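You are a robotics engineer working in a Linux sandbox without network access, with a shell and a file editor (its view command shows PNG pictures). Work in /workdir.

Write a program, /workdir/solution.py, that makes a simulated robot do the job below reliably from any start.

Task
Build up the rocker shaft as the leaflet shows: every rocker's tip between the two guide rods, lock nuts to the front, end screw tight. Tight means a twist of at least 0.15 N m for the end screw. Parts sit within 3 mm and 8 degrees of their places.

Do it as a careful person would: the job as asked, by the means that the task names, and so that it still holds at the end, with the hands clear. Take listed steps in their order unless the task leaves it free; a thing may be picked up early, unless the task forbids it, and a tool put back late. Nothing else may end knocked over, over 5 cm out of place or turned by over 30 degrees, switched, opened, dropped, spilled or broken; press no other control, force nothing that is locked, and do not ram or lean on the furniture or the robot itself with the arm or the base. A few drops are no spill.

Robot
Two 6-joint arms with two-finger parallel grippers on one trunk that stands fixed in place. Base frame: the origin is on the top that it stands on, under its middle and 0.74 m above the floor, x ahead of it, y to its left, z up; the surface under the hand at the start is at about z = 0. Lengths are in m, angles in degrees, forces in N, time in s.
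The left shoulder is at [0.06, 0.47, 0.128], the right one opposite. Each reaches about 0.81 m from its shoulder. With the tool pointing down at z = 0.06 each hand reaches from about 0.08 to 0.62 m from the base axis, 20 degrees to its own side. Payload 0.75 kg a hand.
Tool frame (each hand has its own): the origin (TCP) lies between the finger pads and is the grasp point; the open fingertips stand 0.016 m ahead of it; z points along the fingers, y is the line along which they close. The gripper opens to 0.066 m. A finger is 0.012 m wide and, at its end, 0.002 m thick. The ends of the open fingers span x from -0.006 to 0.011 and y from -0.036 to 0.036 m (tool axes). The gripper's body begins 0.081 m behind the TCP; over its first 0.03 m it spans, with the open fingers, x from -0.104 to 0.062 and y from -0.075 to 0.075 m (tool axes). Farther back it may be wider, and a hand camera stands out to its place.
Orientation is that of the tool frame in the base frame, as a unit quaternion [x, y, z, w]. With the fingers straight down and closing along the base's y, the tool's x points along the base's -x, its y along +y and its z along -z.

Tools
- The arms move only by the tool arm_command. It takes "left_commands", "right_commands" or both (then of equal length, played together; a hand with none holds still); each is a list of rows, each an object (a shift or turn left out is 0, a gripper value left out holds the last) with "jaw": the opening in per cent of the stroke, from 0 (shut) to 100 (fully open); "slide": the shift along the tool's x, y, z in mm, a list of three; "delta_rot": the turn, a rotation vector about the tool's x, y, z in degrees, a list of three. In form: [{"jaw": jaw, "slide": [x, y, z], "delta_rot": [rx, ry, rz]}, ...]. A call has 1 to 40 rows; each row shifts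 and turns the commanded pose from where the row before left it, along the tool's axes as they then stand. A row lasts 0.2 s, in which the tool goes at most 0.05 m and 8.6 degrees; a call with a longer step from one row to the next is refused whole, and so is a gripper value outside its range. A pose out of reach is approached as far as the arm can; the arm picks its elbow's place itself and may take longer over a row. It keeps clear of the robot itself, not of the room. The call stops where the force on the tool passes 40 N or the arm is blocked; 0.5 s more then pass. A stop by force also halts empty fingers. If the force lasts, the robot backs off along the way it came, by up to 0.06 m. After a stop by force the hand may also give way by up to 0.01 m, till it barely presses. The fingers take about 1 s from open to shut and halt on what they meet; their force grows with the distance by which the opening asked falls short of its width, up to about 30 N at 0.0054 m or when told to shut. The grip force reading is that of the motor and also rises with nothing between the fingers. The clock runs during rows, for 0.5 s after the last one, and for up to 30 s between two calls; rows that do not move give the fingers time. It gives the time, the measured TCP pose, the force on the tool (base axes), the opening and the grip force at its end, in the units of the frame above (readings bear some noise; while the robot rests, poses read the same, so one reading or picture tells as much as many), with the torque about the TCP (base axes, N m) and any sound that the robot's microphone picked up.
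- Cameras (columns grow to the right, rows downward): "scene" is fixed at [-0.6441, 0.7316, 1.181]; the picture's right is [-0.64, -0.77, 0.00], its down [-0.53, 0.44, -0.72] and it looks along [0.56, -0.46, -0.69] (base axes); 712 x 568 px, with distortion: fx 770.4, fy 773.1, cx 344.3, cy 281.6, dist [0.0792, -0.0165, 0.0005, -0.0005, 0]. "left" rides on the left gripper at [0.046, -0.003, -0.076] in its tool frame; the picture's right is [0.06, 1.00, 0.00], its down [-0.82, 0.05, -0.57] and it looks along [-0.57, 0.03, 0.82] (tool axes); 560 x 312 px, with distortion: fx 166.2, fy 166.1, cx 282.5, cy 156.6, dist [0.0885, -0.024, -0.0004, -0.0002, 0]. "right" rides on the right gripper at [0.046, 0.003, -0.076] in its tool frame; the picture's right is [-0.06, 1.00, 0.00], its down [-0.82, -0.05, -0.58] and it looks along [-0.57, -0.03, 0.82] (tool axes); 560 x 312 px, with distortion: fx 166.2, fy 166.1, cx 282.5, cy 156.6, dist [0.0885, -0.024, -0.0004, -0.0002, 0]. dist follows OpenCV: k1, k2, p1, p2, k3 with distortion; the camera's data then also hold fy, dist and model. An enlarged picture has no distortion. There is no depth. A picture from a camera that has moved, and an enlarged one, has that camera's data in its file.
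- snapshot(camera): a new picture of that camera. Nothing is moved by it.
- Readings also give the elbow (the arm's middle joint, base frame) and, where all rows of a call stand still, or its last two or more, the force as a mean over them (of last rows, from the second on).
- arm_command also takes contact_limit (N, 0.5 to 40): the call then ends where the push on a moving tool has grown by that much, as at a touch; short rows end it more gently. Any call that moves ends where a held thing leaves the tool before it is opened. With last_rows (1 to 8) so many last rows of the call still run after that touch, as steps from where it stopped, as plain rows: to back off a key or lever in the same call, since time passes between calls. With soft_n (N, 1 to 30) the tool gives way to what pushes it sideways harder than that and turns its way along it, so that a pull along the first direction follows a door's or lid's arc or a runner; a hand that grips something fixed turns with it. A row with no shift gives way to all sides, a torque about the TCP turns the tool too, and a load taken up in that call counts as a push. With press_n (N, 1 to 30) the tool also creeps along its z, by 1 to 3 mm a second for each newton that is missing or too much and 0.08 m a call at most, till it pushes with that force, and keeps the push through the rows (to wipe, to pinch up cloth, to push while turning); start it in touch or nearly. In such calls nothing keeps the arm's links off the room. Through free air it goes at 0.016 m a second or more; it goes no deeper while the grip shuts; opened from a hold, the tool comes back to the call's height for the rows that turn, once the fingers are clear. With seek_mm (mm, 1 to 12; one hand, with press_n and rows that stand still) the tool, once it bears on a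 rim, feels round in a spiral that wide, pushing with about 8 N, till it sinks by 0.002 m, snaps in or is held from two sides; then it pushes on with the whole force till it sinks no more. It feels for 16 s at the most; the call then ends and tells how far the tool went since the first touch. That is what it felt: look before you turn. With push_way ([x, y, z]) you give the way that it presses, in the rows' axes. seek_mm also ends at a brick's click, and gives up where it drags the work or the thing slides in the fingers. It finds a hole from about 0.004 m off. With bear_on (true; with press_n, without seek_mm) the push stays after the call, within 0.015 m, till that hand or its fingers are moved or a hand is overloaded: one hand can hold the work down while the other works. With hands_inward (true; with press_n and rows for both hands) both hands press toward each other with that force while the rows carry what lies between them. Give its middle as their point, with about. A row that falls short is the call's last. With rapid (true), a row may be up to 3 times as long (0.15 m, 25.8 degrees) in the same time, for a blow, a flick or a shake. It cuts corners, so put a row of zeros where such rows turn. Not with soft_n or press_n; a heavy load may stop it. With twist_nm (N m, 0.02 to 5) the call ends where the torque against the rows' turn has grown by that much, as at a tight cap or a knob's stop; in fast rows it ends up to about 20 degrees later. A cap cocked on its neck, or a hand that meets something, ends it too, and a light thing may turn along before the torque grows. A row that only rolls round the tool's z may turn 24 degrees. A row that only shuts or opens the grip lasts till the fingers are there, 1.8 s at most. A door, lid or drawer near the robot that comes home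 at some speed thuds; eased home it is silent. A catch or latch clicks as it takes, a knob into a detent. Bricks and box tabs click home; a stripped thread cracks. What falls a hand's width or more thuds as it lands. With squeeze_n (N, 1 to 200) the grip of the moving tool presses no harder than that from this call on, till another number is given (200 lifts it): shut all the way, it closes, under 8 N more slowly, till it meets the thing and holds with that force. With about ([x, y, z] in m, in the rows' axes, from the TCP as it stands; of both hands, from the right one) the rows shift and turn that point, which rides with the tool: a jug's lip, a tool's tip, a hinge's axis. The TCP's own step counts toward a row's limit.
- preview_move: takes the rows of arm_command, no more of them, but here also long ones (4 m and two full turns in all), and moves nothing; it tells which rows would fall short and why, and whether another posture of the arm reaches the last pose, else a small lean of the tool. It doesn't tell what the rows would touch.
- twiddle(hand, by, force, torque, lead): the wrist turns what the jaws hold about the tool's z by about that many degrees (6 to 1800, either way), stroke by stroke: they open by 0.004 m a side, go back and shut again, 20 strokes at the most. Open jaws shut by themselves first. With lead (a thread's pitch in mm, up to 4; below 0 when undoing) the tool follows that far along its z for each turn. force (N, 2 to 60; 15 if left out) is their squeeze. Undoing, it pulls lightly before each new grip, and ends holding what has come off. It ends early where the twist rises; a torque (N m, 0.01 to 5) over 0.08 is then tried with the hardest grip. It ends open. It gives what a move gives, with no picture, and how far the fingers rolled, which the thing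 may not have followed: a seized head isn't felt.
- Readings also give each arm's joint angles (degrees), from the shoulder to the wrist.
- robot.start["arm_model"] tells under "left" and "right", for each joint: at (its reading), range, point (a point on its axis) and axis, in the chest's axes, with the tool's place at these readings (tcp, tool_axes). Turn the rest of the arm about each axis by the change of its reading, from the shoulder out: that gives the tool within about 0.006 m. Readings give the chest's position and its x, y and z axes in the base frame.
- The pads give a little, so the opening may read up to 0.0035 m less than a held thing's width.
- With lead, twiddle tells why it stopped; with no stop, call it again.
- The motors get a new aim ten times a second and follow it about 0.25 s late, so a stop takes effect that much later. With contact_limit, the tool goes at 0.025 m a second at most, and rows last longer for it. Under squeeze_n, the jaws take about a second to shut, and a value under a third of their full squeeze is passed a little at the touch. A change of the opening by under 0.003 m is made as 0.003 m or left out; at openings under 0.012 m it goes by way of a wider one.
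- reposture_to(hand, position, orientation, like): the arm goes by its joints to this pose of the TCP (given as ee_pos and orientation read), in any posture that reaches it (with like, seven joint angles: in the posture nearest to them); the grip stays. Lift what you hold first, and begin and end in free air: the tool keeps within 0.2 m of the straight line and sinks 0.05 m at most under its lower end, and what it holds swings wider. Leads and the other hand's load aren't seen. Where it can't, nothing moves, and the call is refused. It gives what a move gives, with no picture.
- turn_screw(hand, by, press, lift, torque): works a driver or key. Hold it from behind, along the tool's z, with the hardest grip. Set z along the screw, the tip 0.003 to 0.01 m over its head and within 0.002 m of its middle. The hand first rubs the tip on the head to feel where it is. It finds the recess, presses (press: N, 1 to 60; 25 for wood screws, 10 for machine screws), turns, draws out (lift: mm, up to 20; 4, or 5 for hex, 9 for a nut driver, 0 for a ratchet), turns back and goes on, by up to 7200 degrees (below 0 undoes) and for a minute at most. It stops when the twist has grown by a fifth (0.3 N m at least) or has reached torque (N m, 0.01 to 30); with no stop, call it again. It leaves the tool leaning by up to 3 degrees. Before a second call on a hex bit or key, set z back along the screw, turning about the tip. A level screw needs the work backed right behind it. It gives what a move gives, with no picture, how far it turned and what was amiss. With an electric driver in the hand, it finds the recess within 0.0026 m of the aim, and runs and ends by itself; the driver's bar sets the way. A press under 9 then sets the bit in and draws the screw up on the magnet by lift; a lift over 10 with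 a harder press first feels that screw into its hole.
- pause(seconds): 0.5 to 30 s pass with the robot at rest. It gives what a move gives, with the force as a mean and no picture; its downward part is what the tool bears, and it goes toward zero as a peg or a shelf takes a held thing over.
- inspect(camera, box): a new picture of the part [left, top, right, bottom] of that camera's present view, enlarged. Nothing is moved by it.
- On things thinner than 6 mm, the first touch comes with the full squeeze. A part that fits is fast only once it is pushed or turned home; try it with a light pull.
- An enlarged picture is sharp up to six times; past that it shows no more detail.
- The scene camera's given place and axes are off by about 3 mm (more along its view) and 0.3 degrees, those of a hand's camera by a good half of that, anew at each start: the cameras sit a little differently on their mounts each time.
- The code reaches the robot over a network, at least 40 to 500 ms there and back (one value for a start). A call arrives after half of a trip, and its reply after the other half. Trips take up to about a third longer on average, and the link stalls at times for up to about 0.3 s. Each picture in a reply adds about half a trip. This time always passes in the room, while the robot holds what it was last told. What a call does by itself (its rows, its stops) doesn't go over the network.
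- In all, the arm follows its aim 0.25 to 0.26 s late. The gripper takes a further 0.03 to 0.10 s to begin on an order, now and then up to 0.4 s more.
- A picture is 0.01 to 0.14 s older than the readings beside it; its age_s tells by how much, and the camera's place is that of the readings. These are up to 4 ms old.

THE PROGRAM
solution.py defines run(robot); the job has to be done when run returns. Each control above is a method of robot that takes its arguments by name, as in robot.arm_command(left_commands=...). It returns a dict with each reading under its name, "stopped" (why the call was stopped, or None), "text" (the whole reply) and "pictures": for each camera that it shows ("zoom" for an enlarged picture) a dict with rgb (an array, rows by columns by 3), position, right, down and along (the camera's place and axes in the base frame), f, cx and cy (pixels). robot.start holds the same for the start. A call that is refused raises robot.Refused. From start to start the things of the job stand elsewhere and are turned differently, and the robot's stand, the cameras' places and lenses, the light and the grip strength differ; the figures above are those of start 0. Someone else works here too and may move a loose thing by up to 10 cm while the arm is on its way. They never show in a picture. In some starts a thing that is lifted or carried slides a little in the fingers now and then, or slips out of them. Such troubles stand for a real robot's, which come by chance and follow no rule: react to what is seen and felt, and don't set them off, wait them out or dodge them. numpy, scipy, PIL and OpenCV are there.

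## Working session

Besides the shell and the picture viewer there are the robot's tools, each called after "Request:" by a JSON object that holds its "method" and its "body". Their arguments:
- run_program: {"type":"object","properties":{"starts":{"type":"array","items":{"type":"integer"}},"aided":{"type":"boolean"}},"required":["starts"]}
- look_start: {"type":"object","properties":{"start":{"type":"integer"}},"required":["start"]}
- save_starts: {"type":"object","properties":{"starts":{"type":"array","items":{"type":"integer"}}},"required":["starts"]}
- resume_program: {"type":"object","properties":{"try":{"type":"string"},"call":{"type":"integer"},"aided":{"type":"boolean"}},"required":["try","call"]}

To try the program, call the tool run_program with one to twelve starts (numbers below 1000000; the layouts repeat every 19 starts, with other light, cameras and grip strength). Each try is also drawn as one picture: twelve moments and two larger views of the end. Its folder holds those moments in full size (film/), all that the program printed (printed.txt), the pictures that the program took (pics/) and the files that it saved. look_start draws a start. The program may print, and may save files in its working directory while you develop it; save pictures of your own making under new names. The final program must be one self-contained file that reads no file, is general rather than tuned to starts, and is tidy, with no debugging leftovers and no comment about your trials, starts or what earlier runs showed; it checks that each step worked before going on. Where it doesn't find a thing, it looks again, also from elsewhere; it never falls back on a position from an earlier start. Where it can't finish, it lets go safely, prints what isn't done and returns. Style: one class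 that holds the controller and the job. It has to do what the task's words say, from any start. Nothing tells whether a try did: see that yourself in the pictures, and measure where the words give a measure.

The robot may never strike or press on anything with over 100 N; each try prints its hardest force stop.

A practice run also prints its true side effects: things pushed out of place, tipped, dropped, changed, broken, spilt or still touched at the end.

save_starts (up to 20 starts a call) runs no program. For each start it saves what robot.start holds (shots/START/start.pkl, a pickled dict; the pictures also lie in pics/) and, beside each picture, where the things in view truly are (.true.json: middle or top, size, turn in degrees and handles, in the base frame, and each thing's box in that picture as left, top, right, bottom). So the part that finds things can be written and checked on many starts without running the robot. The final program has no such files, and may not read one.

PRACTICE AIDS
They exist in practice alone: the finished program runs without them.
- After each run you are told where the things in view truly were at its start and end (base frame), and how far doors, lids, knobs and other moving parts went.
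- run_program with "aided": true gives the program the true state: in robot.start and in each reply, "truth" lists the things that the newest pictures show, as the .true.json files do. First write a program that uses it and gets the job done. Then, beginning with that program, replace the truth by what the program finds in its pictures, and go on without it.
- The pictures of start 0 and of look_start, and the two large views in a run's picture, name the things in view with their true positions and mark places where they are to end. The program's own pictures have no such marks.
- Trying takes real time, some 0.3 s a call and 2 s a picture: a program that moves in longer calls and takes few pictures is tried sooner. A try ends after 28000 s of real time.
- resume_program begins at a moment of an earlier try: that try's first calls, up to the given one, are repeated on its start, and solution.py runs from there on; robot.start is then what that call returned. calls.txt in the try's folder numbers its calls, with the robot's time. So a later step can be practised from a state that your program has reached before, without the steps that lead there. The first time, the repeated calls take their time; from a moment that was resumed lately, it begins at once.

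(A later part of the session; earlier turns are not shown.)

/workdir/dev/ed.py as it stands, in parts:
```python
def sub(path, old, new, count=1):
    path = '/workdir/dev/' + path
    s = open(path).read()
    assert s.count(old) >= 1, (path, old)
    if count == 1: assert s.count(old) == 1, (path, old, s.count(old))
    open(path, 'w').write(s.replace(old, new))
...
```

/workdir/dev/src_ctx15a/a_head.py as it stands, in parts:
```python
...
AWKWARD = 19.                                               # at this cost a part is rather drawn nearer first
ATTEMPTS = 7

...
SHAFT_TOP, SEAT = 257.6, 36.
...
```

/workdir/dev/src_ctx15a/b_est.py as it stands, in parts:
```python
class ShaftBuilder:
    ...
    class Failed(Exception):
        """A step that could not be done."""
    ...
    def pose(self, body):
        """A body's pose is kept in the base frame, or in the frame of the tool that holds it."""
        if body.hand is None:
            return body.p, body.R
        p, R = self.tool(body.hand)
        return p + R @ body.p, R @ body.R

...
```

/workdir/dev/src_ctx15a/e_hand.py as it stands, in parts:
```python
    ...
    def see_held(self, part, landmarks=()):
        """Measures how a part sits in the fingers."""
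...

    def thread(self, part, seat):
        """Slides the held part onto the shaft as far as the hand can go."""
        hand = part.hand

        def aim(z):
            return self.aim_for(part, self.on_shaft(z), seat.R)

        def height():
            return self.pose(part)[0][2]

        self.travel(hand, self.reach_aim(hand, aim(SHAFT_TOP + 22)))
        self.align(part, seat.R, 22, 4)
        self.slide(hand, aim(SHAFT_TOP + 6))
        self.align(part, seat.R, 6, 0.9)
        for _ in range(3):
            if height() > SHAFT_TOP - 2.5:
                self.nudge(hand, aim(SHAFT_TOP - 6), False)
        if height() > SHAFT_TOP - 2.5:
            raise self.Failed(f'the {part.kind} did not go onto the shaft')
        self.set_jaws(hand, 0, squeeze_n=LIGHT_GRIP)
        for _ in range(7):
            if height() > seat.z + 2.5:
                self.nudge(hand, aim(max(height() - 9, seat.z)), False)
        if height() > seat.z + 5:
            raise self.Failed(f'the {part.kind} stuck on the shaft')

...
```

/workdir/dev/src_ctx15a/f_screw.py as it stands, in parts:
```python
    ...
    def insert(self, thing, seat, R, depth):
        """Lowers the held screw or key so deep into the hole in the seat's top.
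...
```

View /workdir/v/a.png

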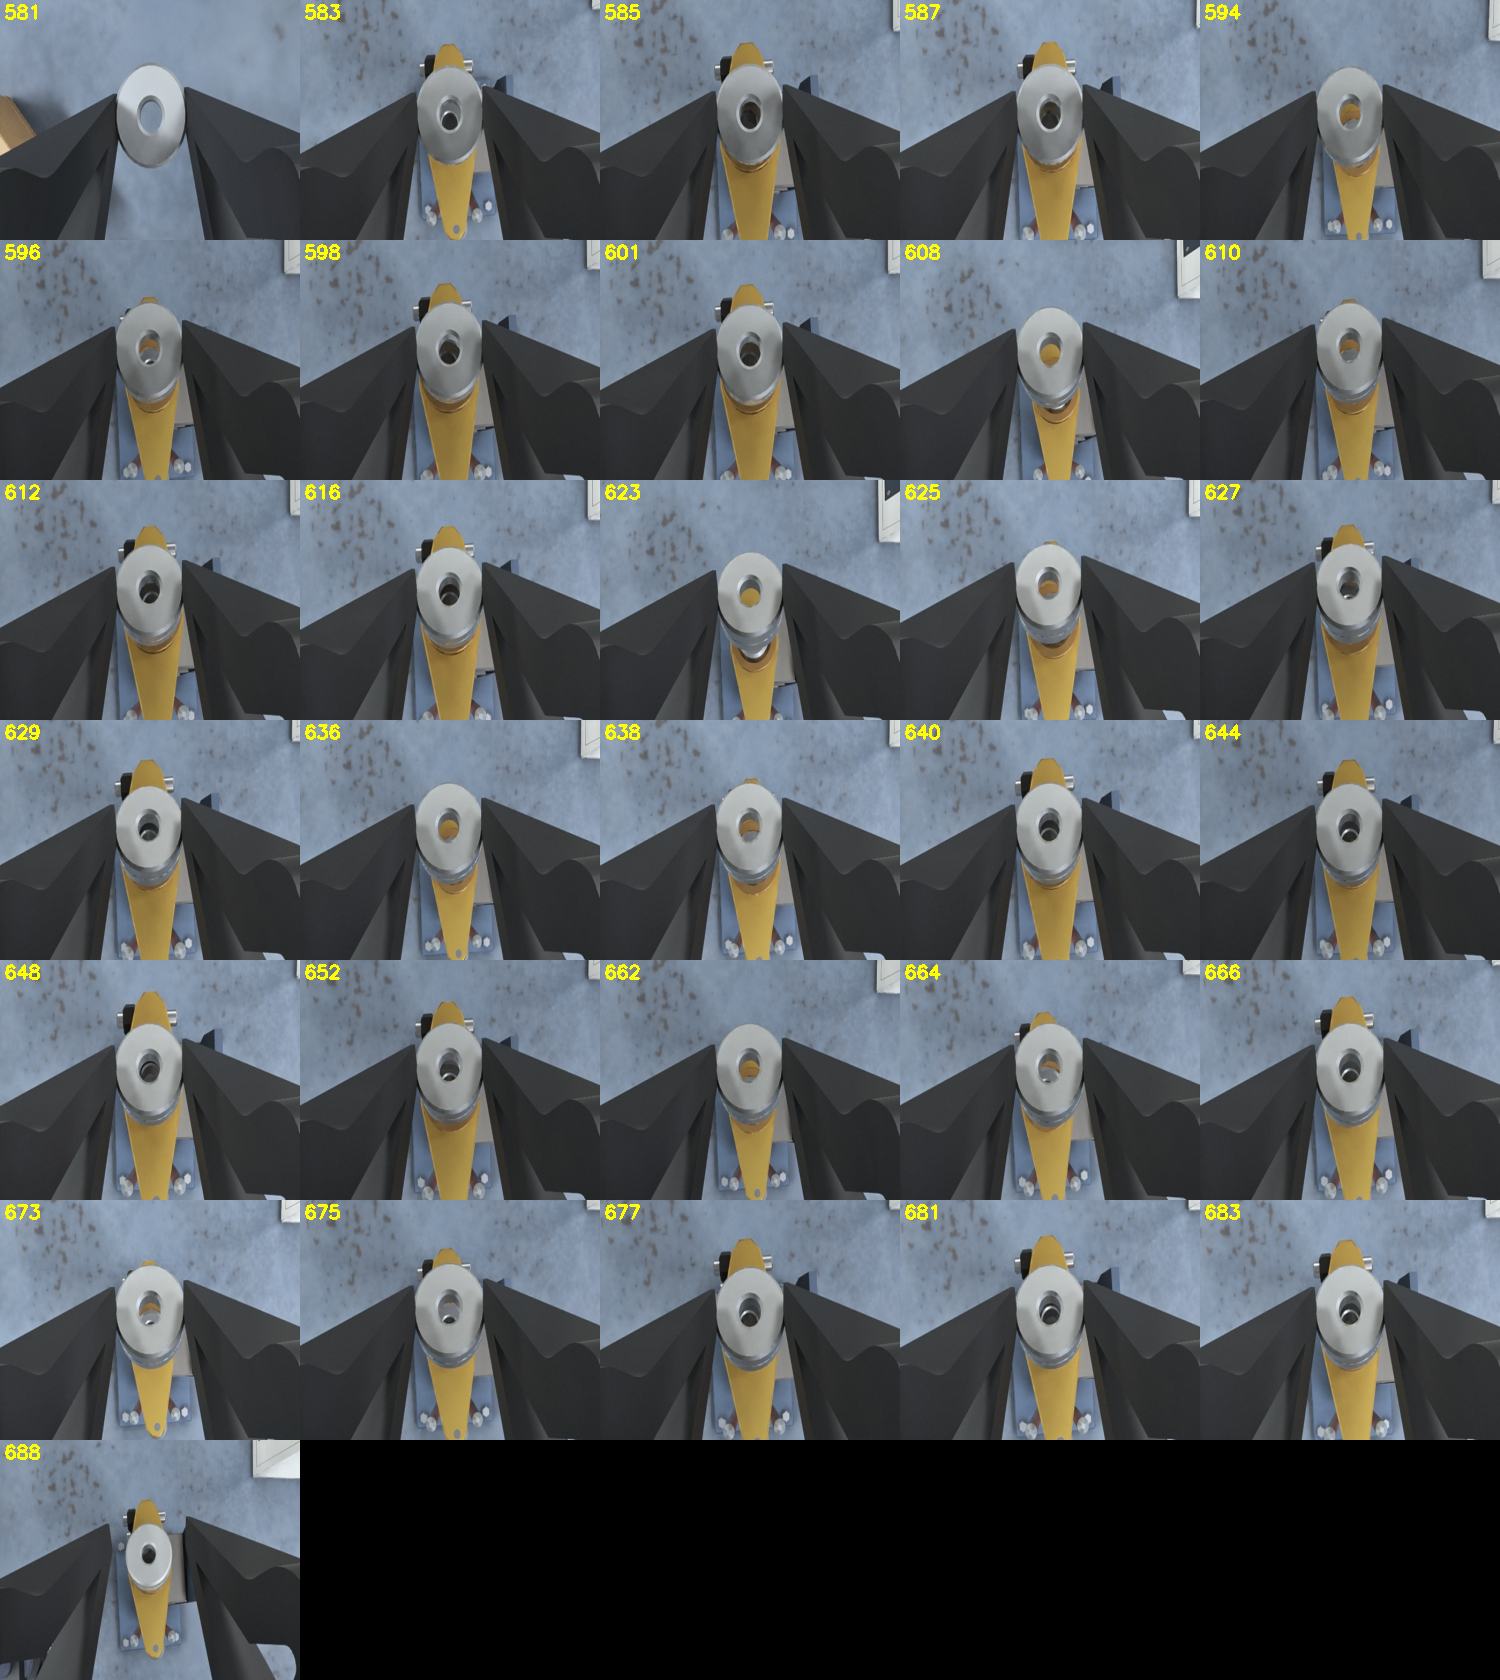

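```bash
cd /workdir; for f in runs/04[2-7]_start*/printed.txt; do awk -v f=$f '/MARK mount 14/{on=1} /MARK set_screw/{on=0} on&&/nudge z 251.6/{split($0,a,"err \\["); split(a[2],b,"\\]"); n=split(b[1],c," "); printf "%s(%.1f %.1f %.1f) ", "", c[1], c[2], 251.6-c[3]} on&&/MISHAP/{printf "MISHAP "} on&&/jaws 0/&&seen{ } END{print " " f}' $f; done | grep -v "^ runs" | cut -c1-230; grep -h MISHAP runs/04[2-7]_start*/printed.txt | sed 's/.*MISHAP //; s/\[.*//' | sort | uniq -c | sort -rn
```

```text
(0.2 0.2 255.5) (-0.1 0.5 252.8)  runs/042_start116/printed.txt
(0.2 -1.0 252.3)  runs/042_start120/printed.txt
MISHAP MISHAP MISHAP MISHAP MISHAP MISHAP MISHAP  runs/047_start125/printed.txt
MISHAP  runs/047_start132/printed.txt
(-0.4 -1.8 254.4)  runs/047_start135/printed.txt
     12 the block is no longer where it was 
     10 the key is not in the screw 
      9 the arm was stopped 
      7 the exhaust is no longer where it was 
      6 the key was not found 
      6 the arm was stopped on its way 
      5 no clear way for the arm 
      4 the exhaust did not go onto the shaft 
      3 the pedestal did not go onto the shaft 
      3 the intake did not go onto the shaft 
      3 the cap is out of reach 
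      3 the cap is no longer where it was 
      3 a place is out of reach 
      2 the key is not where the hand took it 
      2 the key did not go into its hole 
      2 the intake is no longer where it was 
      1 the screw needs another grip 
      1 the pedestal is not where the hand took it 
      1 the key needs another grip 
      1 the intake needs another grip 
      1 the collar is no longer where it was 
```

```bash
cd /workdir; awk '/MARK mount 14/{on=1} /MARK set_screw/{on=0} on' runs/047_start124/printed.txt | cut -c1-190 | tail -14; for f in runs/04[2-7]_start*/printed.txt; do awk -v f=$f '/MARK mount 14/{on=1} /MARK set_screw/{on=0} on&&/nudge z/{split($0,a,"err \\["); split(a[2],b,"\\]"); n=split(b[1],c," "); split(a[1],z,"nudge z "); printf "(%.1f: %.1f %.1f %.1f) ", z[2], c[1], c[2], z[2]-c[3]} END{print " " f}' $f; done | grep -v "^ runs" | cut -c1-200
```

```text
[591 t=956 v184]  slide [ 210.52 -201.52   32.06] err [-0.16 -0.19 -1.01  0.19 -0.01  0.19] F=[0.6, 2.3, 3.2] T=[-0.1, 0.08, 0.09] w=47.9 g=0.0
[592 t=956 v185]  track cap ok p [ 205.73 -209.27   -0.  ] axis [-0. -0.] yaw -1.7 agree 1.00   jig [200.48  57.87]
[593 t=958 v185]  slide [ 210.52 -201.52   18.56] err [-0.85  0.34 -0.73  0.04 -0.24 -0.2 ] F=[0.4, 3.4, 3.9] T=[-0.12, 0.08, -0.1] w=47.9 g=0.0
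[594 t=959 v185]  settle [-0.85  0.34 -1.23  0.04 -0.24 -0.2 ] -> [-0.36  0.13 -0.12  0.33  0.06 -0.04] 1 moves
[595 t=960 v185]  jaws 0 F=[-1.3, -2.2, 2.2] T=[0.16, -0.09, 0.08] w=27.0 g=28.3
[597 t=963 v186]  track cap ok p [ 204.39 -210.35   39.74] axis [ 0.02 -0.91] yaw -1.7 agree 0.77 inhand [-1.26  0.43 20.13] jig [200.48  57.87]
[599 t=971 v187]  track cap ok p [200.96  58.52 279.19] axis [ 0.44 -0.79] yaw -149.9 agree 0.96 inhand [-1.11  0.34 20.12] jig [200.48  57.87]
[600 t=973 v187]  slide [200.34  48.58 281.56] err [-0.23 -0.04  0.27  0.19  0.17 -0.02] F=[5.3, 15.7, 6.5] T=[-0.13, 0.15, -0.05] w=27.0 g=28.1
[601 t=973 v188]  track cap ok p [200.64  57.88 263.  ] axis [-0.14 -0.35] yaw -149.7 agree 0.98 inhand [-1.06  0.34 20.19] jig [200.48  57.87]
[602 t=975 v188]  nudge z 251.7 err [-0.32  0.37 -2.1  -0.26  0.22  0.19] F=[4.9, 14.5, 7.1] T=[-0.06, 0.17, -0.06] w=27.0 g=28.1
[603 t=976 v188]  jaws 0 F=[3.6, 10.2, 3.5] T=[-0.07, 0.14, -0.06] w=27.6 g=7.5
[604 t=978 v188]  jaws 36.599999999999994 F=[4.5, 10.1, 4.4] T=[-0.16, 0.01, -0.09] w=36.7 g=0.1
[605 t=980 v188] MARK check_seat 
[606 t=980 v189]  track cap ok p [200.57  57.9  253.26] axis [0.01 0.01] yaw -149.3 agree 1.00   jig [200.47  57.86]
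(251.7: 0.3 -0.8 252.4)  runs/042_start112/printed.txt
(251.7: 0.5 -2.8 254.8)  runs/042_start113/printed.txt
(251.7: -0.6 0.0 254.3)  runs/042_start114/printed.txt
(251.7: 0.5 0.7 254.3)  runs/042_start115/printed.txt
(251.6: 0.2 0.2 255.5) (251.6: -0.1 0.5 252.8)  runs/042_start116/printed.txt
(251.7: -0.5 0.6 254.0)  runs/042_start117/printed.txt
(251.7: 0.3 0.0 253.8)  runs/042_start118/printed.txt
(251.7: -0.1 0.1 254.7)  runs/042_start119/printed.txt
(251.6: 0.2 -1.0 252.3)  runs/042_start120/printed.txt
(251.7: 0.3 -0.7 252.5)  runs/042_start121/printed.txt
(251.7: 0.4 0.3 254.4)  runs/042_start122/printed.txt
(251.7: 0.1 0.6 253.0)  runs/042_start123/printed.txt
(251.7: -0.3 0.4 253.8)  runs/047_start124/printed.txt
(251.7: 0.8 1.3 255.7) (251.7: 0.2 0.6 255.0)  runs/047_start126/printed.txt
(251.7: 0.2 -0.2 252.0)  runs/047_start127/printed.txt
(251.7: -0.1 -0.6 252.6)  runs/047_start128/printed.txt
(251.7: -0.2 -0.1 254.2)  runs/047_start129/printed.txt
(251.7: -0.3 -0.7 252.8)  runs/047_start130/printed.txt
(251.7: -0.6 0.2 254.4)  runs/047_start131/printed.txt
(251.7: 0.0 -2.2 254.2)  runs/047_start132/printed.txt
(251.7: -0.7 0.7 255.0)  runs/047_start133/printed.txt
(251.7: 0.1 0.4 254.9)  runs/047_start134/printed.txt
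(251.6: -0.4 -1.8 254.4)  runs/047_start135/printed.txt
```

```bash
cd /workdir/dev; cat > /tmp/p.py <<'E'
import sys; sys.path.insert(0, '/workdir/dev')
from ed import *
sub('src/e_hand.py', """        if height() > SHAFT_TOP - 2.5:
            raise self.Failed(f'the {part.kind} did not go onto the shaft')
""", """        if height() > SHAFT_TOP - 2.5 and not (part.kind == 'cap' and self.covers_shaft(part)):
            raise self.Failed(f'the {part.kind} did not go onto the shaft')
""")
sub('src/e_hand.py', """    def thread(self, part, seat):
""", """    def covers_shaft(self, cap):
        \"\"\"Looks whether the held cap is centred on the shaft; it sinks too little for its height alone to tell.\"\"\"
        self.see_held(cap, [self.jig])
        p = self.pose(cap)[0]
        return np.linalg.norm((p - self.jig.p)[:2]) < 1.2 and p[2] < SHAFT_TOP - 0.8

    def thread(self, part, seat):
""")
sub('src/a_head.py', "ATTEMPTS = 7", "ATTEMPTS = 10")
E
python3 /tmp/p.py; awk 'length>120' src/*.py; cat e15.py; cat sum.sh; ./mk.sh dev/e15.py
```

```text
def main(b):
    b.build()
#!/bin/bash
# sum.sh RUN [starts] : the mishaps of a run
r=$1; shift
for d in /workdir/runs/${r}_start*; do s=${d##*start}; if [ -n "$1" ] && [[ ! " $* " =~ " $s " ]]; then continue; fi
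echo "=== $s"; grep -E "MISHAP|RAKE|LOSE|Stopped|Traceback|Error|arm_command\]|reposture_to\]|built up|not clear|PUT DOWN" $d/printed.txt | sed -e "s/approached as far as the arm can//; s/'//g; s/Not done: \([^,]*\),.*/ND \1/" | cut -c1-170 | awk '{k=$0; gsub(/[0-9.-]+/,"",k); if (seen[k]++<2) print}' ; done
built
```

Request:
{"method": "run_program", "body": {"starts": [307,304,312,313,314,315,316,317,318,319,320,321], "aided": true}}

```text
start 307: the program ran to its end; ended at 510 s after 237 calls; force stops 0; side effects: none; picture: runs/053_start307/film.png
truly, at the start (base frame, m): thrust collar middle [0.213, -0.132, 0.005], turned -77.0 degrees; exhaust rocker middle [0.091, 0.326, 0.008], turned -54.0 degrees; shaft pedestal middle [0.08, -0.073, 0.01], turned -89.0 degrees; intake rocker middle [0.053, 0.108, 0.008], turned -84.0 degrees; spacer sleeve middle [0.014, -0.163, 0.01], turned -68.0 degrees; intake rocker middle [0.332, 0.072, 0.008], turned -76.0 degrees; shaft pedestal middle [0.326, -0.069, 0.01], turned -62.0 degrees; exhaust rocker middle [0.196, 0.32, 0.008], turned -75.0 degrees; spacer sleeve middle [0.315, -0.163, 0.01], turned -90.0 degrees; exhaust rocker middle [0.356, 0.264, 0.008], turned -112.0 degrees; shaft pedestal middle [0.392, -0.12, 0.01], turned -93.0 degrees; intake rocker middle [0.177, 0.208, 0.008], turned -72.0 degrees; thrust collar middle [0.209, -0.066, 0.005], turned -57.0 degrees; shaft end cap middle [0.164, -0.262, 0.006], turned -107.0 degrees; end screw middle [0.246, -0.285, 0.031], turned -79.0 degrees; hex key middle [0.314, -0.271, 0.048], turned -79.0 degrees
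truly, at the end (base frame, m): thrust collar middle [0.201, 0.055, 0.259], turned 133.0 degrees; exhaust rocker middle [0.091, 0.326, 0.008], turned -54.0 degrees; shaft pedestal middle [0.08, -0.073, 0.01], turned -89.0 degrees; intake rocker middle [0.053, 0.108, 0.008], turned -84.0 degrees; spacer sleeve middle [0.014, -0.163, 0.01], turned -68.0 degrees; intake rocker middle [0.332, 0.072, 0.008], turned -76.0 degrees; shaft pedestal middle [0.326, -0.069, 0.01], turned -62.0 degrees; exhaust rocker middle [0.196, 0.32, 0.008], turned -75.0 degrees; spacer sleeve middle [0.315, -0.163, 0.01], turned -90.0 degrees; exhaust rocker middle [0.356, 0.264, 0.008], turned -112.0 degrees; shaft pedestal middle [0.392, -0.12, 0.01], turned -93.0 degrees; intake rocker middle [0.177, 0.208, 0.008], turned -72.0 degrees; thrust collar middle [0.209, -0.066, 0.005], turned -57.0 degrees; shaft end cap middle [0.164, -0.262, 0.006], turned -107.0 degrees; end screw middle [0.246, -0.285, 0.031], turned -79.0 degrees; hex key middle [0.314, -0.271, 0.048], turned -79.0 degrees
95 v76]  track collar GONE p [201.55  56.71  36.32] axis [0. 0.] yaw -149.9 agree 0.29   jig [201.59  56.7 ]
[234 t=504 v77]  track collar GONE p [201.59  56.7   36.32] axis [0. 0.] yaw -149.9 agree 0.33   jig [201.59  56.69]
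[234 t=504 v77] MISHAP the collar is not on its seat ['check_seat']
Stopped: the collar is not on its seat. Not done: the check of part 1, part 2 (exhaust), the check of part 2, part 3 (pedestal), the check of part 3, part 4 (intake), the check of part 4, part 5 (sleeve), the check of part 5, part 6 (intake), the check of part 6, part 7 (pedestal), the check of part 7, part 8 (exhaust), the check of part 8, part 9 (sleeve), the check of part 9, part 10 (exhaust), the check of part 10, part 11 (pedestal), the check of part 11, part 12 (intake), the check of part 12, part 13 (collar), the check of part 13, part 14 (cap), the check of part 14, the end screw, running the screw down, setting the key, tightening, putting the key back.
[234 t=504 v77] MARK clear_hands

start 304: the program ran to its end; ended at 1300 s after 827 calls; force stops 0; side effects: none; picture: runs/053_start304/film.png
truly, at the start (base frame, m): thrust collar middle [0.092, -0.115, 0.005], turned -106.0 degrees; exhaust rocker middle [0.027, 0.161, 0.008], turned -78.0 degrees; shaft pedestal middle [-0.002, -0.153, 0.01], turned -91.0 degrees; intake rocker middle [0.095, 0.197, 0.008], turned -89.0 degrees; spacer sleeve middle [0.152, -0.199, 0.01], turned -124.0 degrees; intake rocker middle [0.164, 0.143, 0.008], turned -89.0 degrees; shaft pedestal middle [0.06, -0.195, 0.01], turned -99.0 degrees; exhaust rocker middle [0.149, 0.26, 0.008], turned -91.0 degrees; spacer sleeve middle [0.098, -0.273, 0.01], turned -121.0 degrees; exhaust rocker middle [0.205, 0.29, 0.008], turned -98.0 degrees; shaft pedestal middle [0.255, -0.082, 0.01], turned -72.0 degrees; intake rocker middle [0.28, 0.03, 0.008], turned -67.0 degrees; thrust collar middle [0.177, -0.123, 0.005], turned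 -93.0 degrees; shaft end cap middle [0.275, -0.158, 0.006], turned -105.0 degrees; end screw middle [0.261, -0.342, 0.031], turned -78.0 degrees; hex key middle [0.329, -0.328, 0.048], turned -78.0 degrees
truly, at the end (base frame, m): thrust collar middle [0.15, 0.005, 0.247], turned -152.0 degrees; exhaust rocker middle [0.149, -0.001, 0.198], turned -90.0 degrees; shaft pedestal middle [0.156, 0.005, 0.216], turned -92.0 degrees; intake rocker middle [0.149, -0.001, 0.234], turned -89.0 degrees; spacer sleeve middle [0.15, 0.005, 0.108], turned 88.0 degrees; intake rocker middle [0.148, -0.001, 0.126], turned -94.0 degrees; shaft pedestal middle [0.157, 0.005, 0.144], turned -93.0 degrees; exhaust rocker middle [0.149, -0.001, 0.162], turned -90.0 degrees; spacer sleeve middle [0.151, 0.005, 0.18], turned 120.0 degrees; exhaust rocker middle [0.148, -0.001, 0.054], turned -95.0 degrees; shaft pedestal middle [0.157, 0.005, 0.072], turned -92.0 degrees; intake rocker middle [0.149, -0.001, 0.09], turned -85.0 degrees; shaft end cap middle [0.15, 0.005, 0.259], turned 133.0 degrees; end screw middle [0.15, 0.005, 0.26], turned -162.0 degrees; hex key middle [0.328, -0.329, 0.048], turned -77.0 degrees; leaflet middle [0.411, 0.36, 0.133], turned -87.0 degrees
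t=1286 v232]  jaws 0 F=[-1.9, -2.7, 1.5] T=[-0.12, 0.03, 0.04] w=23.0 g=7.6
[818 t=1287 v232]  nudge z 25.5 err [-0.58 -0.38 -0.65  0.09  0.15  0.57] F=[0.9, 1.3, 2.8] T=[-0.05, 0.18, 0.04] w=23.0 g=6.9
[819 t=1288 v232]  nudge z 19.0 err [ 0.74  0.36  0.34  0.64 -0.43  0.74] F=[1.6, 0.8, 3.5] T=[-0.01, 0.2, 0.03] w=23.0 g=7.1
[820 t=1290 v232]  nudge z 12.5 err [-0.16 -0.09 -0.22  0.34  0.01  0.61] F=[1.6, 0.7, 3.4] T=[-0.09, 0.22, 0.07] w=23.0 g=7.2
[821 t=1291 v232]  nudge z 6.0 err [ 0.7   0.67  0.39  0.68 -0.36  0.63] F=[-5.2, -4.0, 2.5] T=[0.13, -0.21, 0.02] w=23.0 g=6.9
[822 t=1292 v232]  jaws 36 F=[-4.6, -2.9, 1.8] T=[0.08, -0.15, 0.02] w=36.4 g=0.0
[824 t=1294 v233]  track key ok p [ 328.28 -325.08    4.91] axis [ 0.13 -0.96] yaw -79.2 agree 0.78   jig [148.45   7.09]
[824 t=1294 v233]  track block ok p [ 328.8  -325.47    0.  ] axis [0. 0.] yaw -78.1 agree 1.00   jig [148.45   7.09]
The rocker shaft is built up and its end screw is tight.
[824 t=1294 v233] MARK clear_hands

start 312: the program ran to its end; ended at 1442 s after 887 calls; force stops 0; side effects: none; picture: runs/053_start312/film.png
truly, at the start (base frame, m): thrust collar middle [0.098, -0.053, 0.005], turned -98.0 degrees; exhaust rocker middle [0.025, 0.186, 0.008], turned -122.0 degrees; shaft pedestal middle [0.054, -0.144, 0.01], turned -107.0 degrees; intake rocker middle [0.12, 0.154, 0.008], turned -122.0 degrees; spacer sleeve middle [0.233, -0.133, 0.01], turned -63.0 degrees; intake rocker middle [0.227, 0.184, 0.008], turned -90.0 degrees; shaft pedestal middle [0.335, -0.065, 0.01], turned -56.0 degrees; exhaust rocker middle [0.093, 0.296, 0.008], turned -88.0 degrees; spacer sleeve middle [0.33, -0.125, 0.01], turned -113.0 degrees; exhaust rocker middle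 [0.181, 0.33, 0.008], turned -120.0 degrees; shaft pedestal middle [0.425, -0.026, 0.01], turned -125.0 degrees; intake rocker middle [0.283, 0.222, 0.008], turned -100.0 degrees; thrust collar middle [0.326, 0.017, 0.005], turned -94.0 degrees; shaft end cap middle [0.231, -0.208, 0.006], turned -70.0 degrees; end screw middle [0.086, -0.277, 0.031], turned -115.0 degrees; leaflet middle [0.449, 0.325, 0.133], turned -98.0 degrees
truly, at the end (base frame, m): thrust collar middle [0.2, 0.055, 0.041], turned 180.0 degrees; exhaust rocker middle [0.199, 0.049, 0.162], turned -91.0 degrees; shaft pedestal middle [0.207, 0.055, 0.216], turned -91.0 degrees; intake rocker middle [0.199, 0.049, 0.09], turned -90.0 degrees; spacer sleeve middle [0.2, 0.055, 0.108], turned 145.0 degrees; intake rocker middle [0.199, 0.049, 0.126], turned -86.0 degrees; shaft pedestal middle [0.207, 0.055, 0.072], turned -93.0 degrees; exhaust rocker middle [0.199, 0.049, 0.198], turned -90.0 degrees; spacer sleeve middle [0.2, 0.055, 0.18], turned 99.0 degrees; exhaust rocker middle [0.199, 0.049, 0.054], turned -85.0 degrees; shaft pedestal middle [0.207, 0.055, 0.144], turned -93.0 degrees; intake rocker middle [0.199, 0.049, 0.234], turned -89.0 degrees; thrust collar middle [0.2, 0.055, 0.247], turned -137.0 degrees; shaft end cap middle [0.2, 0.055, 0.259], turned 22.0 degrees; end screw middle [0.2, 0.055, 0.26], turned 129.0 degrees; hex key middle [0.151, -0.309, 0.048], turned 66.0 degrees
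77 t=1423 v226]  jaws 0 F=[6.1, 0.3, -0.5] T=[-0.04, 0.08, 0.11] w=23.2 g=6.9
[878 t=1425 v226]  nudge z 25.5 err [-0.6   0.16  0.52 -0.01 -0.08 -0.42] F=[3.1, -1.1, 3.3] T=[0.01, 0.11, 0.03] w=23.2 g=6.9
[879 t=1426 v226]  nudge z 19.0 err [ 0.2   0.39  0.22  0.64 -0.89 -0.21] F=[2.1, -1.2, 3.1] T=[0.05, 0.1, 0.05] w=23.2 g=6.5
[880 t=1427 v226]  nudge z 12.5 err [ 0.65  0.37  0.48  0.45 -0.19 -1.38] F=[0.7, -2.1, 4.0] T=[-0.02, 0.12, 0.07] w=23.2 g=7.3
[881 t=1429 v226]  nudge z 6.0 err [ 0.59  0.09 -0.05  0.17 -0.31 -2.19] F=[1.0, -1.5, 3.2] T=[0.0, 0.17, 0.0] w=23.2 g=6.8
[882 t=1430 v226]  jaws 36 F=[-1.0, 1.1, 0.4] T=[-0.06, -0.08, -0.12] w=36.2 g=0.0
[884 t=1433 v227]  track key ok p [ 148.78 -304.4     4.86] axis [0.29 0.17] yaw 67.5 agree 0.65   jig [199.07  56.03]
[884 t=1433 v227]  track block ok p [ 148.83 -303.97   -0.  ] axis [ 0. -0.] yaw -114.8 agree 1.00   jig [199.07  56.03]
The rocker shaft is built up and its end screw is tight.
[884 t=1433 v227] MARK clear_hands

start 313: the program ran to its end; ended at 1476 s after 723 calls; force stops 0; side effects: none; picture: runs/053_start313/film.png
truly, at the start (base frame, m): thrust collar middle [0.083, -0.021, 0.005], turned -63.0 degrees; exhaust rocker middle [0.102, 0.169, 0.008], turned -97.0 degrees; shaft pedestal middle [0.104, -0.113, 0.01], turned -82.0 degrees; intake rocker middle [0.135, 0.067, 0.008], turned -114.0 degrees; spacer sleeve middle [0.204, -0.217, 0.01], turned -91.0 degrees; intake rocker middle [0.194, 0.187, 0.008], turned -76.0 degrees; shaft pedestal middle [0.341, -0.131, 0.01], turned -75.0 degrees; exhaust rocker middle [0.242, 0.294, 0.008], turned -97.0 degrees; spacer sleeve middle [0.386, -0.194, 0.01], turned -105.0 degrees; exhaust rocker middle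 [0.259, 0.191, 0.008], turned -94.0 degrees; shaft pedestal middle [0.441, -0.112, 0.01], turned -91.0 degrees; intake rocker middle [0.391, 0.042, 0.008], turned -105.0 degrees; thrust collar middle [0.359, -0.062, 0.005], turned -123.0 degrees; shaft end cap middle [0.388, -0.252, 0.006], turned -76.0 degrees; end screw middle [0.27, -0.364, 0.031], turned -61.0 degrees; hex key middle [0.331, -0.33, 0.048], turned -61.0 degrees
truly, at the end (base frame, m): thrust collar middle [0.25, 0.005, 0.247], turned -136.0 degrees; exhaust rocker middle [0.249, -0.001, 0.198], turned -91.0 degrees; shaft pedestal middle [0.257, 0.005, 0.216], turned -89.0 degrees; intake rocker middle [0.249, -0.001, 0.126], turned -86.0 degrees; spacer sleeve middle [0.25, 0.005, 0.108], turned 150.0 degrees; intake rocker middle [0.249, -0.001, 0.234], turned -90.0 degrees; shaft pedestal middle [0.257, 0.005, 0.072], turned -92.0 degrees; exhaust rocker middle [0.249, -0.001, 0.162], turned -87.0 degrees; spacer sleeve middle [0.25, 0.005, 0.18], turned 117.0 degrees; exhaust rocker middle [0.249, -0.001, 0.054], turned -85.0 degrees; shaft pedestal middle [0.257, 0.005, 0.144], turned -90.0 degrees; intake rocker middle [0.249, -0.001, 0.09], turned -85.0 degrees; thrust collar middle [0.249, 0.005, 0.041], turned 150.0 degrees; shaft end cap middle [0.25, 0.005, 0.259], turned -102.0 degrees; end screw middle [0.25, 0.005, 0.26], turned 121.0 degrees; hex key middle [0.332, -0.331, 0.048], turned 119.0 degrees
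1453 v195]  jaws 0 F=[6.9, 2.4, -2.8] T=[0.17, 0.05, 0.03] w=23.5 g=6.4
[714 t=1454 v195]  nudge z 25.5 err [1.04 0.4  0.69 0.19 0.02 1.78] F=[-10.3, -1.7, 0.4] T=[-0.04, 0.1, -0.05] w=23.5 g=6.1
[715 t=1456 v195]  nudge z 19.0 err [ 1.08  0.28  0.57 -0.02 -0.8   1.67] F=[-6.5, 0.2, 0.1] T=[-0.09, -0.06, -0.11] w=23.5 g=6.1
[716 t=1458 v195]  nudge z 12.5 err [ 0.8   0.09 -0.61  0.03 -0.99  1.72] F=[-8.7, -1.2, 2.3] T=[-0.07, 0.22, 0.02] w=23.5 g=6.4
[717 t=1459 v195]  nudge z 6.0 err [-0.91  0.15 -0.18 -0.1  -0.01 -0.28] F=[-8.2, -1.4, 2.1] T=[-0.06, 0.25, -0.05] w=23.5 g=6.3
[718 t=1461 v195]  jaws 36 F=[-5.2, -1.0, 1.1] T=[0.01, 0.21, -0.06] w=36.5 g=0.0
[720 t=1464 v196]  track key ok p [ 323.7  -329.5     5.24] axis [0.45 0.28] yaw 119.9 agree 0.69   jig [245.73   5.89]
[720 t=1464 v196]  track block ok p [ 323.76 -329.17   -0.01] axis [-0.  0.] yaw -61.4 agree 1.00   jig [245.73   5.89]
The rocker shaft is built up and its end screw is tight.
[720 t=1464 v196] MARK clear_hands

start 314: the program ran to its end; ended at 1374 s after 811 calls; force stops 0; side effects: none; picture: runs/053_start314/film.png
truly, at the start (base frame, m): thrust collar middle [0.06, -0.063, 0.005], turned -114.0 degrees; exhaust rocker middle [0.072, 0.239, 0.008], turned -121.0 degrees; shaft pedestal middle [0.127, -0.132, 0.01], turned -100.0 degrees; intake rocker middle [0.151, 0.185, 0.008], turned -85.0 degrees; spacer sleeve middle [0.22, -0.259, 0.01], turned -89.0 degrees; intake rocker middle [0.227, 0.208, 0.008], turned -91.0 degrees; shaft pedestal middle [0.274, -0.062, 0.01], turned -93.0 degrees; exhaust rocker middle [0.171, 0.35, 0.008], turned -74.0 degrees; spacer sleeve middle [0.226, -0.139, 0.01], turned -54.0 degrees; exhaust rocker middle [0.293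, 0.35, 0.008], turned -127.0 degrees; shaft pedestal middle [0.378, -0.117, 0.01], turned -75.0 degrees; intake rocker middle [0.383, 0.071, 0.008], turned -111.0 degrees; thrust collar middle [0.113, -0.074, 0.005], turned -73.0 degrees; shaft end cap middle [0.206, -0.212, 0.006], turned -88.0 degrees; end screw middle [0.084, -0.293, 0.031], turned -115.0 degrees; hex key middle [0.147, -0.323, 0.048], turned -115.0 degrees
truly, at the end (base frame, m): thrust collar middle [0.2, 0.055, 0.247], turned 165.0 degrees; exhaust rocker middle [0.199, 0.049, 0.162], turned -87.0 degrees; shaft pedestal middle [0.207, 0.055, 0.216], turned -89.0 degrees; intake rocker middle [0.199, 0.049, 0.126], turned -89.0 degrees; spacer sleeve middle [0.2, 0.055, 0.108], turned 150.0 degrees; intake rocker middle [0.199, 0.049, 0.09], turned -86.0 degrees; shaft pedestal middle [0.207, 0.055, 0.144], turned -93.0 degrees; exhaust rocker middle [0.199, 0.049, 0.198], turned -88.0 degrees; spacer sleeve middle [0.2, 0.055, 0.18], turned 18.0 degrees; exhaust rocker middle [0.199, 0.049, 0.054], turned -85.0 degrees; shaft pedestal middle [0.207, 0.055, 0.072], turned -92.0 degrees; intake rocker middle [0.199, 0.049, 0.234], turned -90.0 degrees; thrust collar middle [0.2, 0.055, 0.041], turned -147.0 degrees; shaft end cap middle [0.2, 0.055, 0.259], turned 137.0 degrees; end screw middle [0.2, 0.055, 0.26], turned 121.0 degrees; hex key middle [0.148, -0.322, 0.048], turned -90.0 degrees
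[801 t=1354 v231]  jaws 0 F=[-1.3, 2.7, 1.9] T=[-0.09, -0.17, -0.08] w=15.7 g=5.8
[802 t=1355 v231]  nudge z 25.5 err [ 0.42  0.62  0.06  0.09 -0.6   0.17] F=[4.6, -1.2, 3.8] T=[-0.01, 0.09, 0.1] w=15.7 g=5.1
[803 t=1356 v231]  nudge z 19.0 err [ 0.11 -0.53 -0.17 -0.02  0.02  0.29] F=[1.3, -3.8, 3.4] T=[0.02, 0.14, 0.01] w=15.7 g=5.1
[804 t=1358 v231]  nudge z 12.5 err [0.06 0.91 0.92 0.43 0.02 0.13] F=[0.3, -1.6, 5.5] T=[-0.08, 0.14, 0.03] w=15.7 g=5.0
[805 t=1359 v231]  nudge z 6.0 err [0.12 2.07 1.32 0.89 0.04 0.31] F=[1.0, -3.5, 5.4] T=[-0.09, 0.07, 0.09] w=15.7 g=5.9
[806 t=1360 v231]  jaws 36 F=[2.2, -3.3, 2.9] T=[0.08, 0.07, 0.12] w=35.6 g=0.1
[808 t=1363 v232]  track key ok p [ 148.49 -318.87    4.74] axis [-0.67 -0.71] yaw -90.8 agree 0.97   jig [200.33  57.96]
[808 t=1363 v232]  track block ok p [ 147.57 -318.58    0.02] axis [-0.01  0.01] yaw -115.3 agree 0.76   jig [200.33  57.96]
The rocker shaft is built up and its end screw is tight.
[808 t=1363 v232] MARK clear_hands

start 315: the program ran to its end; ended at 1349 s after 903 calls; force stops 0; side effects: none; picture: runs/053_start315/film.png
truly, at the start (base frame, m): thrust collar middle [0.068, -0.074, 0.005], turned -68.0 degrees; exhaust rocker middle [-0.02, 0.187, 0.008], turned -99.0 degrees; shaft pedestal middle [0.098, -0.15, 0.01], turned -68.0 degrees; intake rocker middle [0.048, 0.121, 0.008], turned -108.0 degrees; spacer sleeve middle [-0.002, -0.115, 0.01], turned -56.0 degrees; intake rocker middle [0.138, 0.205, 0.008], turned -85.0 degrees; shaft pedestal middle [0.265, -0.07, 0.01], turned -94.0 degrees; exhaust rocker middle [0.063, 0.273, 0.008], turned -55.0 degrees; spacer sleeve middle [0.235, -0.154, 0.01], turned -58.0 degrees; exhaust rocker middle [0.205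, 0.357, 0.008], turned -62.0 degrees; shaft pedestal middle [0.334, -0.02, 0.01], turned -56.0 degrees; intake rocker middle [0.304, 0.07, 0.008], turned -127.0 degrees; thrust collar middle [0.184, -0.061, 0.005], turned -90.0 degrees; shaft end cap middle [0.342, -0.106, 0.006], turned -73.0 degrees; end screw middle [0.22, -0.283, 0.031], turned -79.0 degrees; leaflet middle [0.438, 0.43, 0.133], turned -89.0 degrees
truly, at the end (base frame, m): thrust collar middle [0.15, 0.055, 0.247], turned -127.0 degrees; exhaust rocker middle [0.149, 0.049, 0.198], turned -90.0 degrees; shaft pedestal middle [0.157, 0.055, 0.144], turned -91.0 degrees; intake rocker middle [0.149, 0.049, 0.234], turned -89.0 degrees; spacer sleeve middle [0.15, 0.055, 0.18], turned -120.0 degrees; intake rocker middle [0.149, 0.049, 0.126], turned -86.0 degrees; shaft pedestal middle [0.157, 0.055, 0.216], turned -90.0 degrees; exhaust rocker middle [0.149, 0.049, 0.162], turned -90.0 degrees; spacer sleeve middle [0.15, 0.055, 0.108], turned 143.0 degrees; exhaust rocker middle [0.149, 0.049, 0.054], turned -92.0 degrees; shaft pedestal middle [0.157, 0.055, 0.072], turned -91.0 degrees; intake rocker middle [0.149, 0.049, 0.09], turned -88.0 degrees; thrust collar middle [0.15, 0.055, 0.041], turned 179.0 degrees; shaft end cap middle [0.15, 0.055, 0.259], turned 128.0 degrees; end screw middle [0.15, 0.055, 0.26], turned 119.0 degrees; hex key middle [0.289, -0.27, 0.048], turned -69.0 degrees
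34 v236]  jaws 0 F=[-0.7, -1.1, 0.6] T=[-0.03, -0.09, 0.0] w=23.4 g=7.3
[894 t=1335 v236]  nudge z 25.5 err [-0.67 -1.07 -0.93 -0.34 -0.33  1.05] F=[1.8, 2.7, 3.0] T=[0.01, 0.2, 0.05] w=23.4 g=7.5
[895 t=1336 v236]  nudge z 19.0 err [-0.33 -0.09  0.37 -0.43 -0.19  0.96] F=[-0.1, 0.8, 3.1] T=[0.01, 0.16, 0.07] w=23.2 g=7.5
[896 t=1338 v236]  nudge z 12.5 err [ 0.01  0.26  0.43 -0.27 -0.47  0.89] F=[1.0, 1.5, 3.2] T=[-0.1, 0.04, -0.06] w=23.2 g=7.3
[897 t=1339 v236]  nudge z 6.0 err [ 0.15  0.52  0.2   0.09 -0.88  0.73] F=[-4.3, -3.5, 0.8] T=[-0.07, 0.08, -0.12] w=23.2 g=7.3
[898 t=1340 v236]  jaws 36 F=[-3.1, -2.4, 1.5] T=[-0.1, 0.11, -0.12] w=36.2 g=0.0
[900 t=1342 v237]  track key ok p [ 289.05 -276.89    4.62] axis [ 0.74 -0.99] yaw -71.4 agree 0.75   jig [154.62  47.81]
[900 t=1342 v237]  track block ok p [ 289.38 -277.27   -0.02] axis [0.01 0.  ] yaw -79.5 agree 0.97   jig [154.62  47.81]
The rocker shaft is built up and its end screw is tight.
[900 t=1342 v237] MARK clear_hands

start 316: the program ran to its end; ended at 1423 s after 821 calls; force stops 0; side effects: none; picture: runs/053_start316/film.png
truly, at the start (base frame, m): thrust collar middle [0.101, -0.003, 0.005], turned -118.0 degrees; exhaust rocker middle [0.054, 0.291, 0.008], turned -59.0 degrees; shaft pedestal middle [0.048, -0.127, 0.01], turned -101.0 degrees; intake rocker middle [0.1, 0.135, 0.008], turned -97.0 degrees; spacer sleeve middle [0.27, -0.102, 0.01], turned -130.0 degrees; intake rocker middle [0.209, 0.204, 0.008], turned -74.0 degrees; shaft pedestal middle [0.2, -0.13, 0.01], turned -99.0 degrees; exhaust rocker middle [0.187, 0.334, 0.008], turned -97.0 degrees; spacer sleeve middle [0.345, -0.169, 0.01], turned -120.0 degrees; exhaust rocker middle [0.268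, 0.323, 0.008], turned -94.0 degrees; shaft pedestal middle [0.379, -0.021, 0.01], turned -104.0 degrees; intake rocker middle [0.314, 0.127, 0.008], turned -110.0 degrees; thrust collar middle [0.318, 0.022, 0.005], turned -71.0 degrees; shaft end cap middle [0.324, -0.092, 0.006], turned -82.0 degrees; end screw middle [0.15, -0.346, 0.031], turned -64.0 degrees; leaflet middle [0.44, 0.412, 0.133], turned -82.0 degrees
truly, at the end (base frame, m): thrust collar middle [0.2, 0.055, 0.247], turned -94.0 degrees; exhaust rocker middle [0.199, 0.049, 0.198], turned -90.0 degrees; shaft pedestal middle [0.207, 0.055, 0.216], turned -91.0 degrees; intake rocker middle [0.199, 0.049, 0.126], turned -86.0 degrees; spacer sleeve middle [0.2, 0.055, 0.18], turned 92.0 degrees; intake rocker middle [0.199, 0.049, 0.09], turned -89.0 degrees; shaft pedestal middle [0.207, 0.055, 0.144], turned -90.0 degrees; exhaust rocker middle [0.199, 0.049, 0.162], turned -93.0 degrees; spacer sleeve middle [0.2, 0.055, 0.108], turned 90.0 degrees; exhaust rocker middle [0.199, 0.049, 0.054], turned -86.0 degrees; shaft pedestal middle [0.207, 0.055, 0.072], turned -93.0 degrees; intake rocker middle [0.199, 0.049, 0.234], turned -90.0 degrees; thrust collar middle [0.2, 0.055, 0.041], turned -119.0 degrees; shaft end cap middle [0.2, 0.055, 0.259], turned 173.0 degrees; end screw middle [0.2, 0.055, 0.26], turned 101.0 degrees; hex key middle [0.215, -0.316, 0.048], turned -68.0 degrees
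t=1404 v240]  jaws 0 F=[1.3, -0.2, 4.1] T=[-0.04, 0.05, 0.08] w=23.4 g=7.2
[812 t=1406 v240]  nudge z 25.5 err [ 0.46  0.31  0.51  0.3  -0.16  0.5 ] F=[-0.2, 1.5, 2.4] T=[-0.04, 0.11, 0.03] w=23.4 g=6.7
[813 t=1407 v240]  nudge z 19.0 err [ 0.17  0.45 -0.2   0.5  -0.79  0.64] F=[-0.9, 1.3, 2.9] T=[-0.15, 0.1, -0.01] w=23.4 g=6.5
[814 t=1408 v240]  nudge z 12.5 err [-0.19 -0.43 -0.47  0.05 -0.36  0.6 ] F=[-0.4, 0.4, 4.1] T=[-0.12, 0.17, -0.08] w=23.4 g=7.2
[815 t=1409 v240]  nudge z 6.0 err [-0.11 -0.22 -0.67  0.02 -0.43  0.66] F=[1.2, 1.3, 3.2] T=[-0.09, 0.13, -0.07] w=23.4 g=6.7
[816 t=1410 v240]  jaws 36 F=[2.3, 2.2, 2.0] T=[0.03, 0.13, 0.05] w=36.3 g=0.0
[818 t=1413 v241]  track key ok p [ 212.34 -315.97    4.56] axis [-0.48  0.22] yaw -65.5 agree 0.81   jig [196.8   54.23]
[818 t=1413 v241]  track block ok p [ 211.23 -315.59   -0.  ] axis [0. 0.] yaw -64.1 agree 1.00   jig [196.8   54.23]
The rocker shaft is built up and its end screw is tight.
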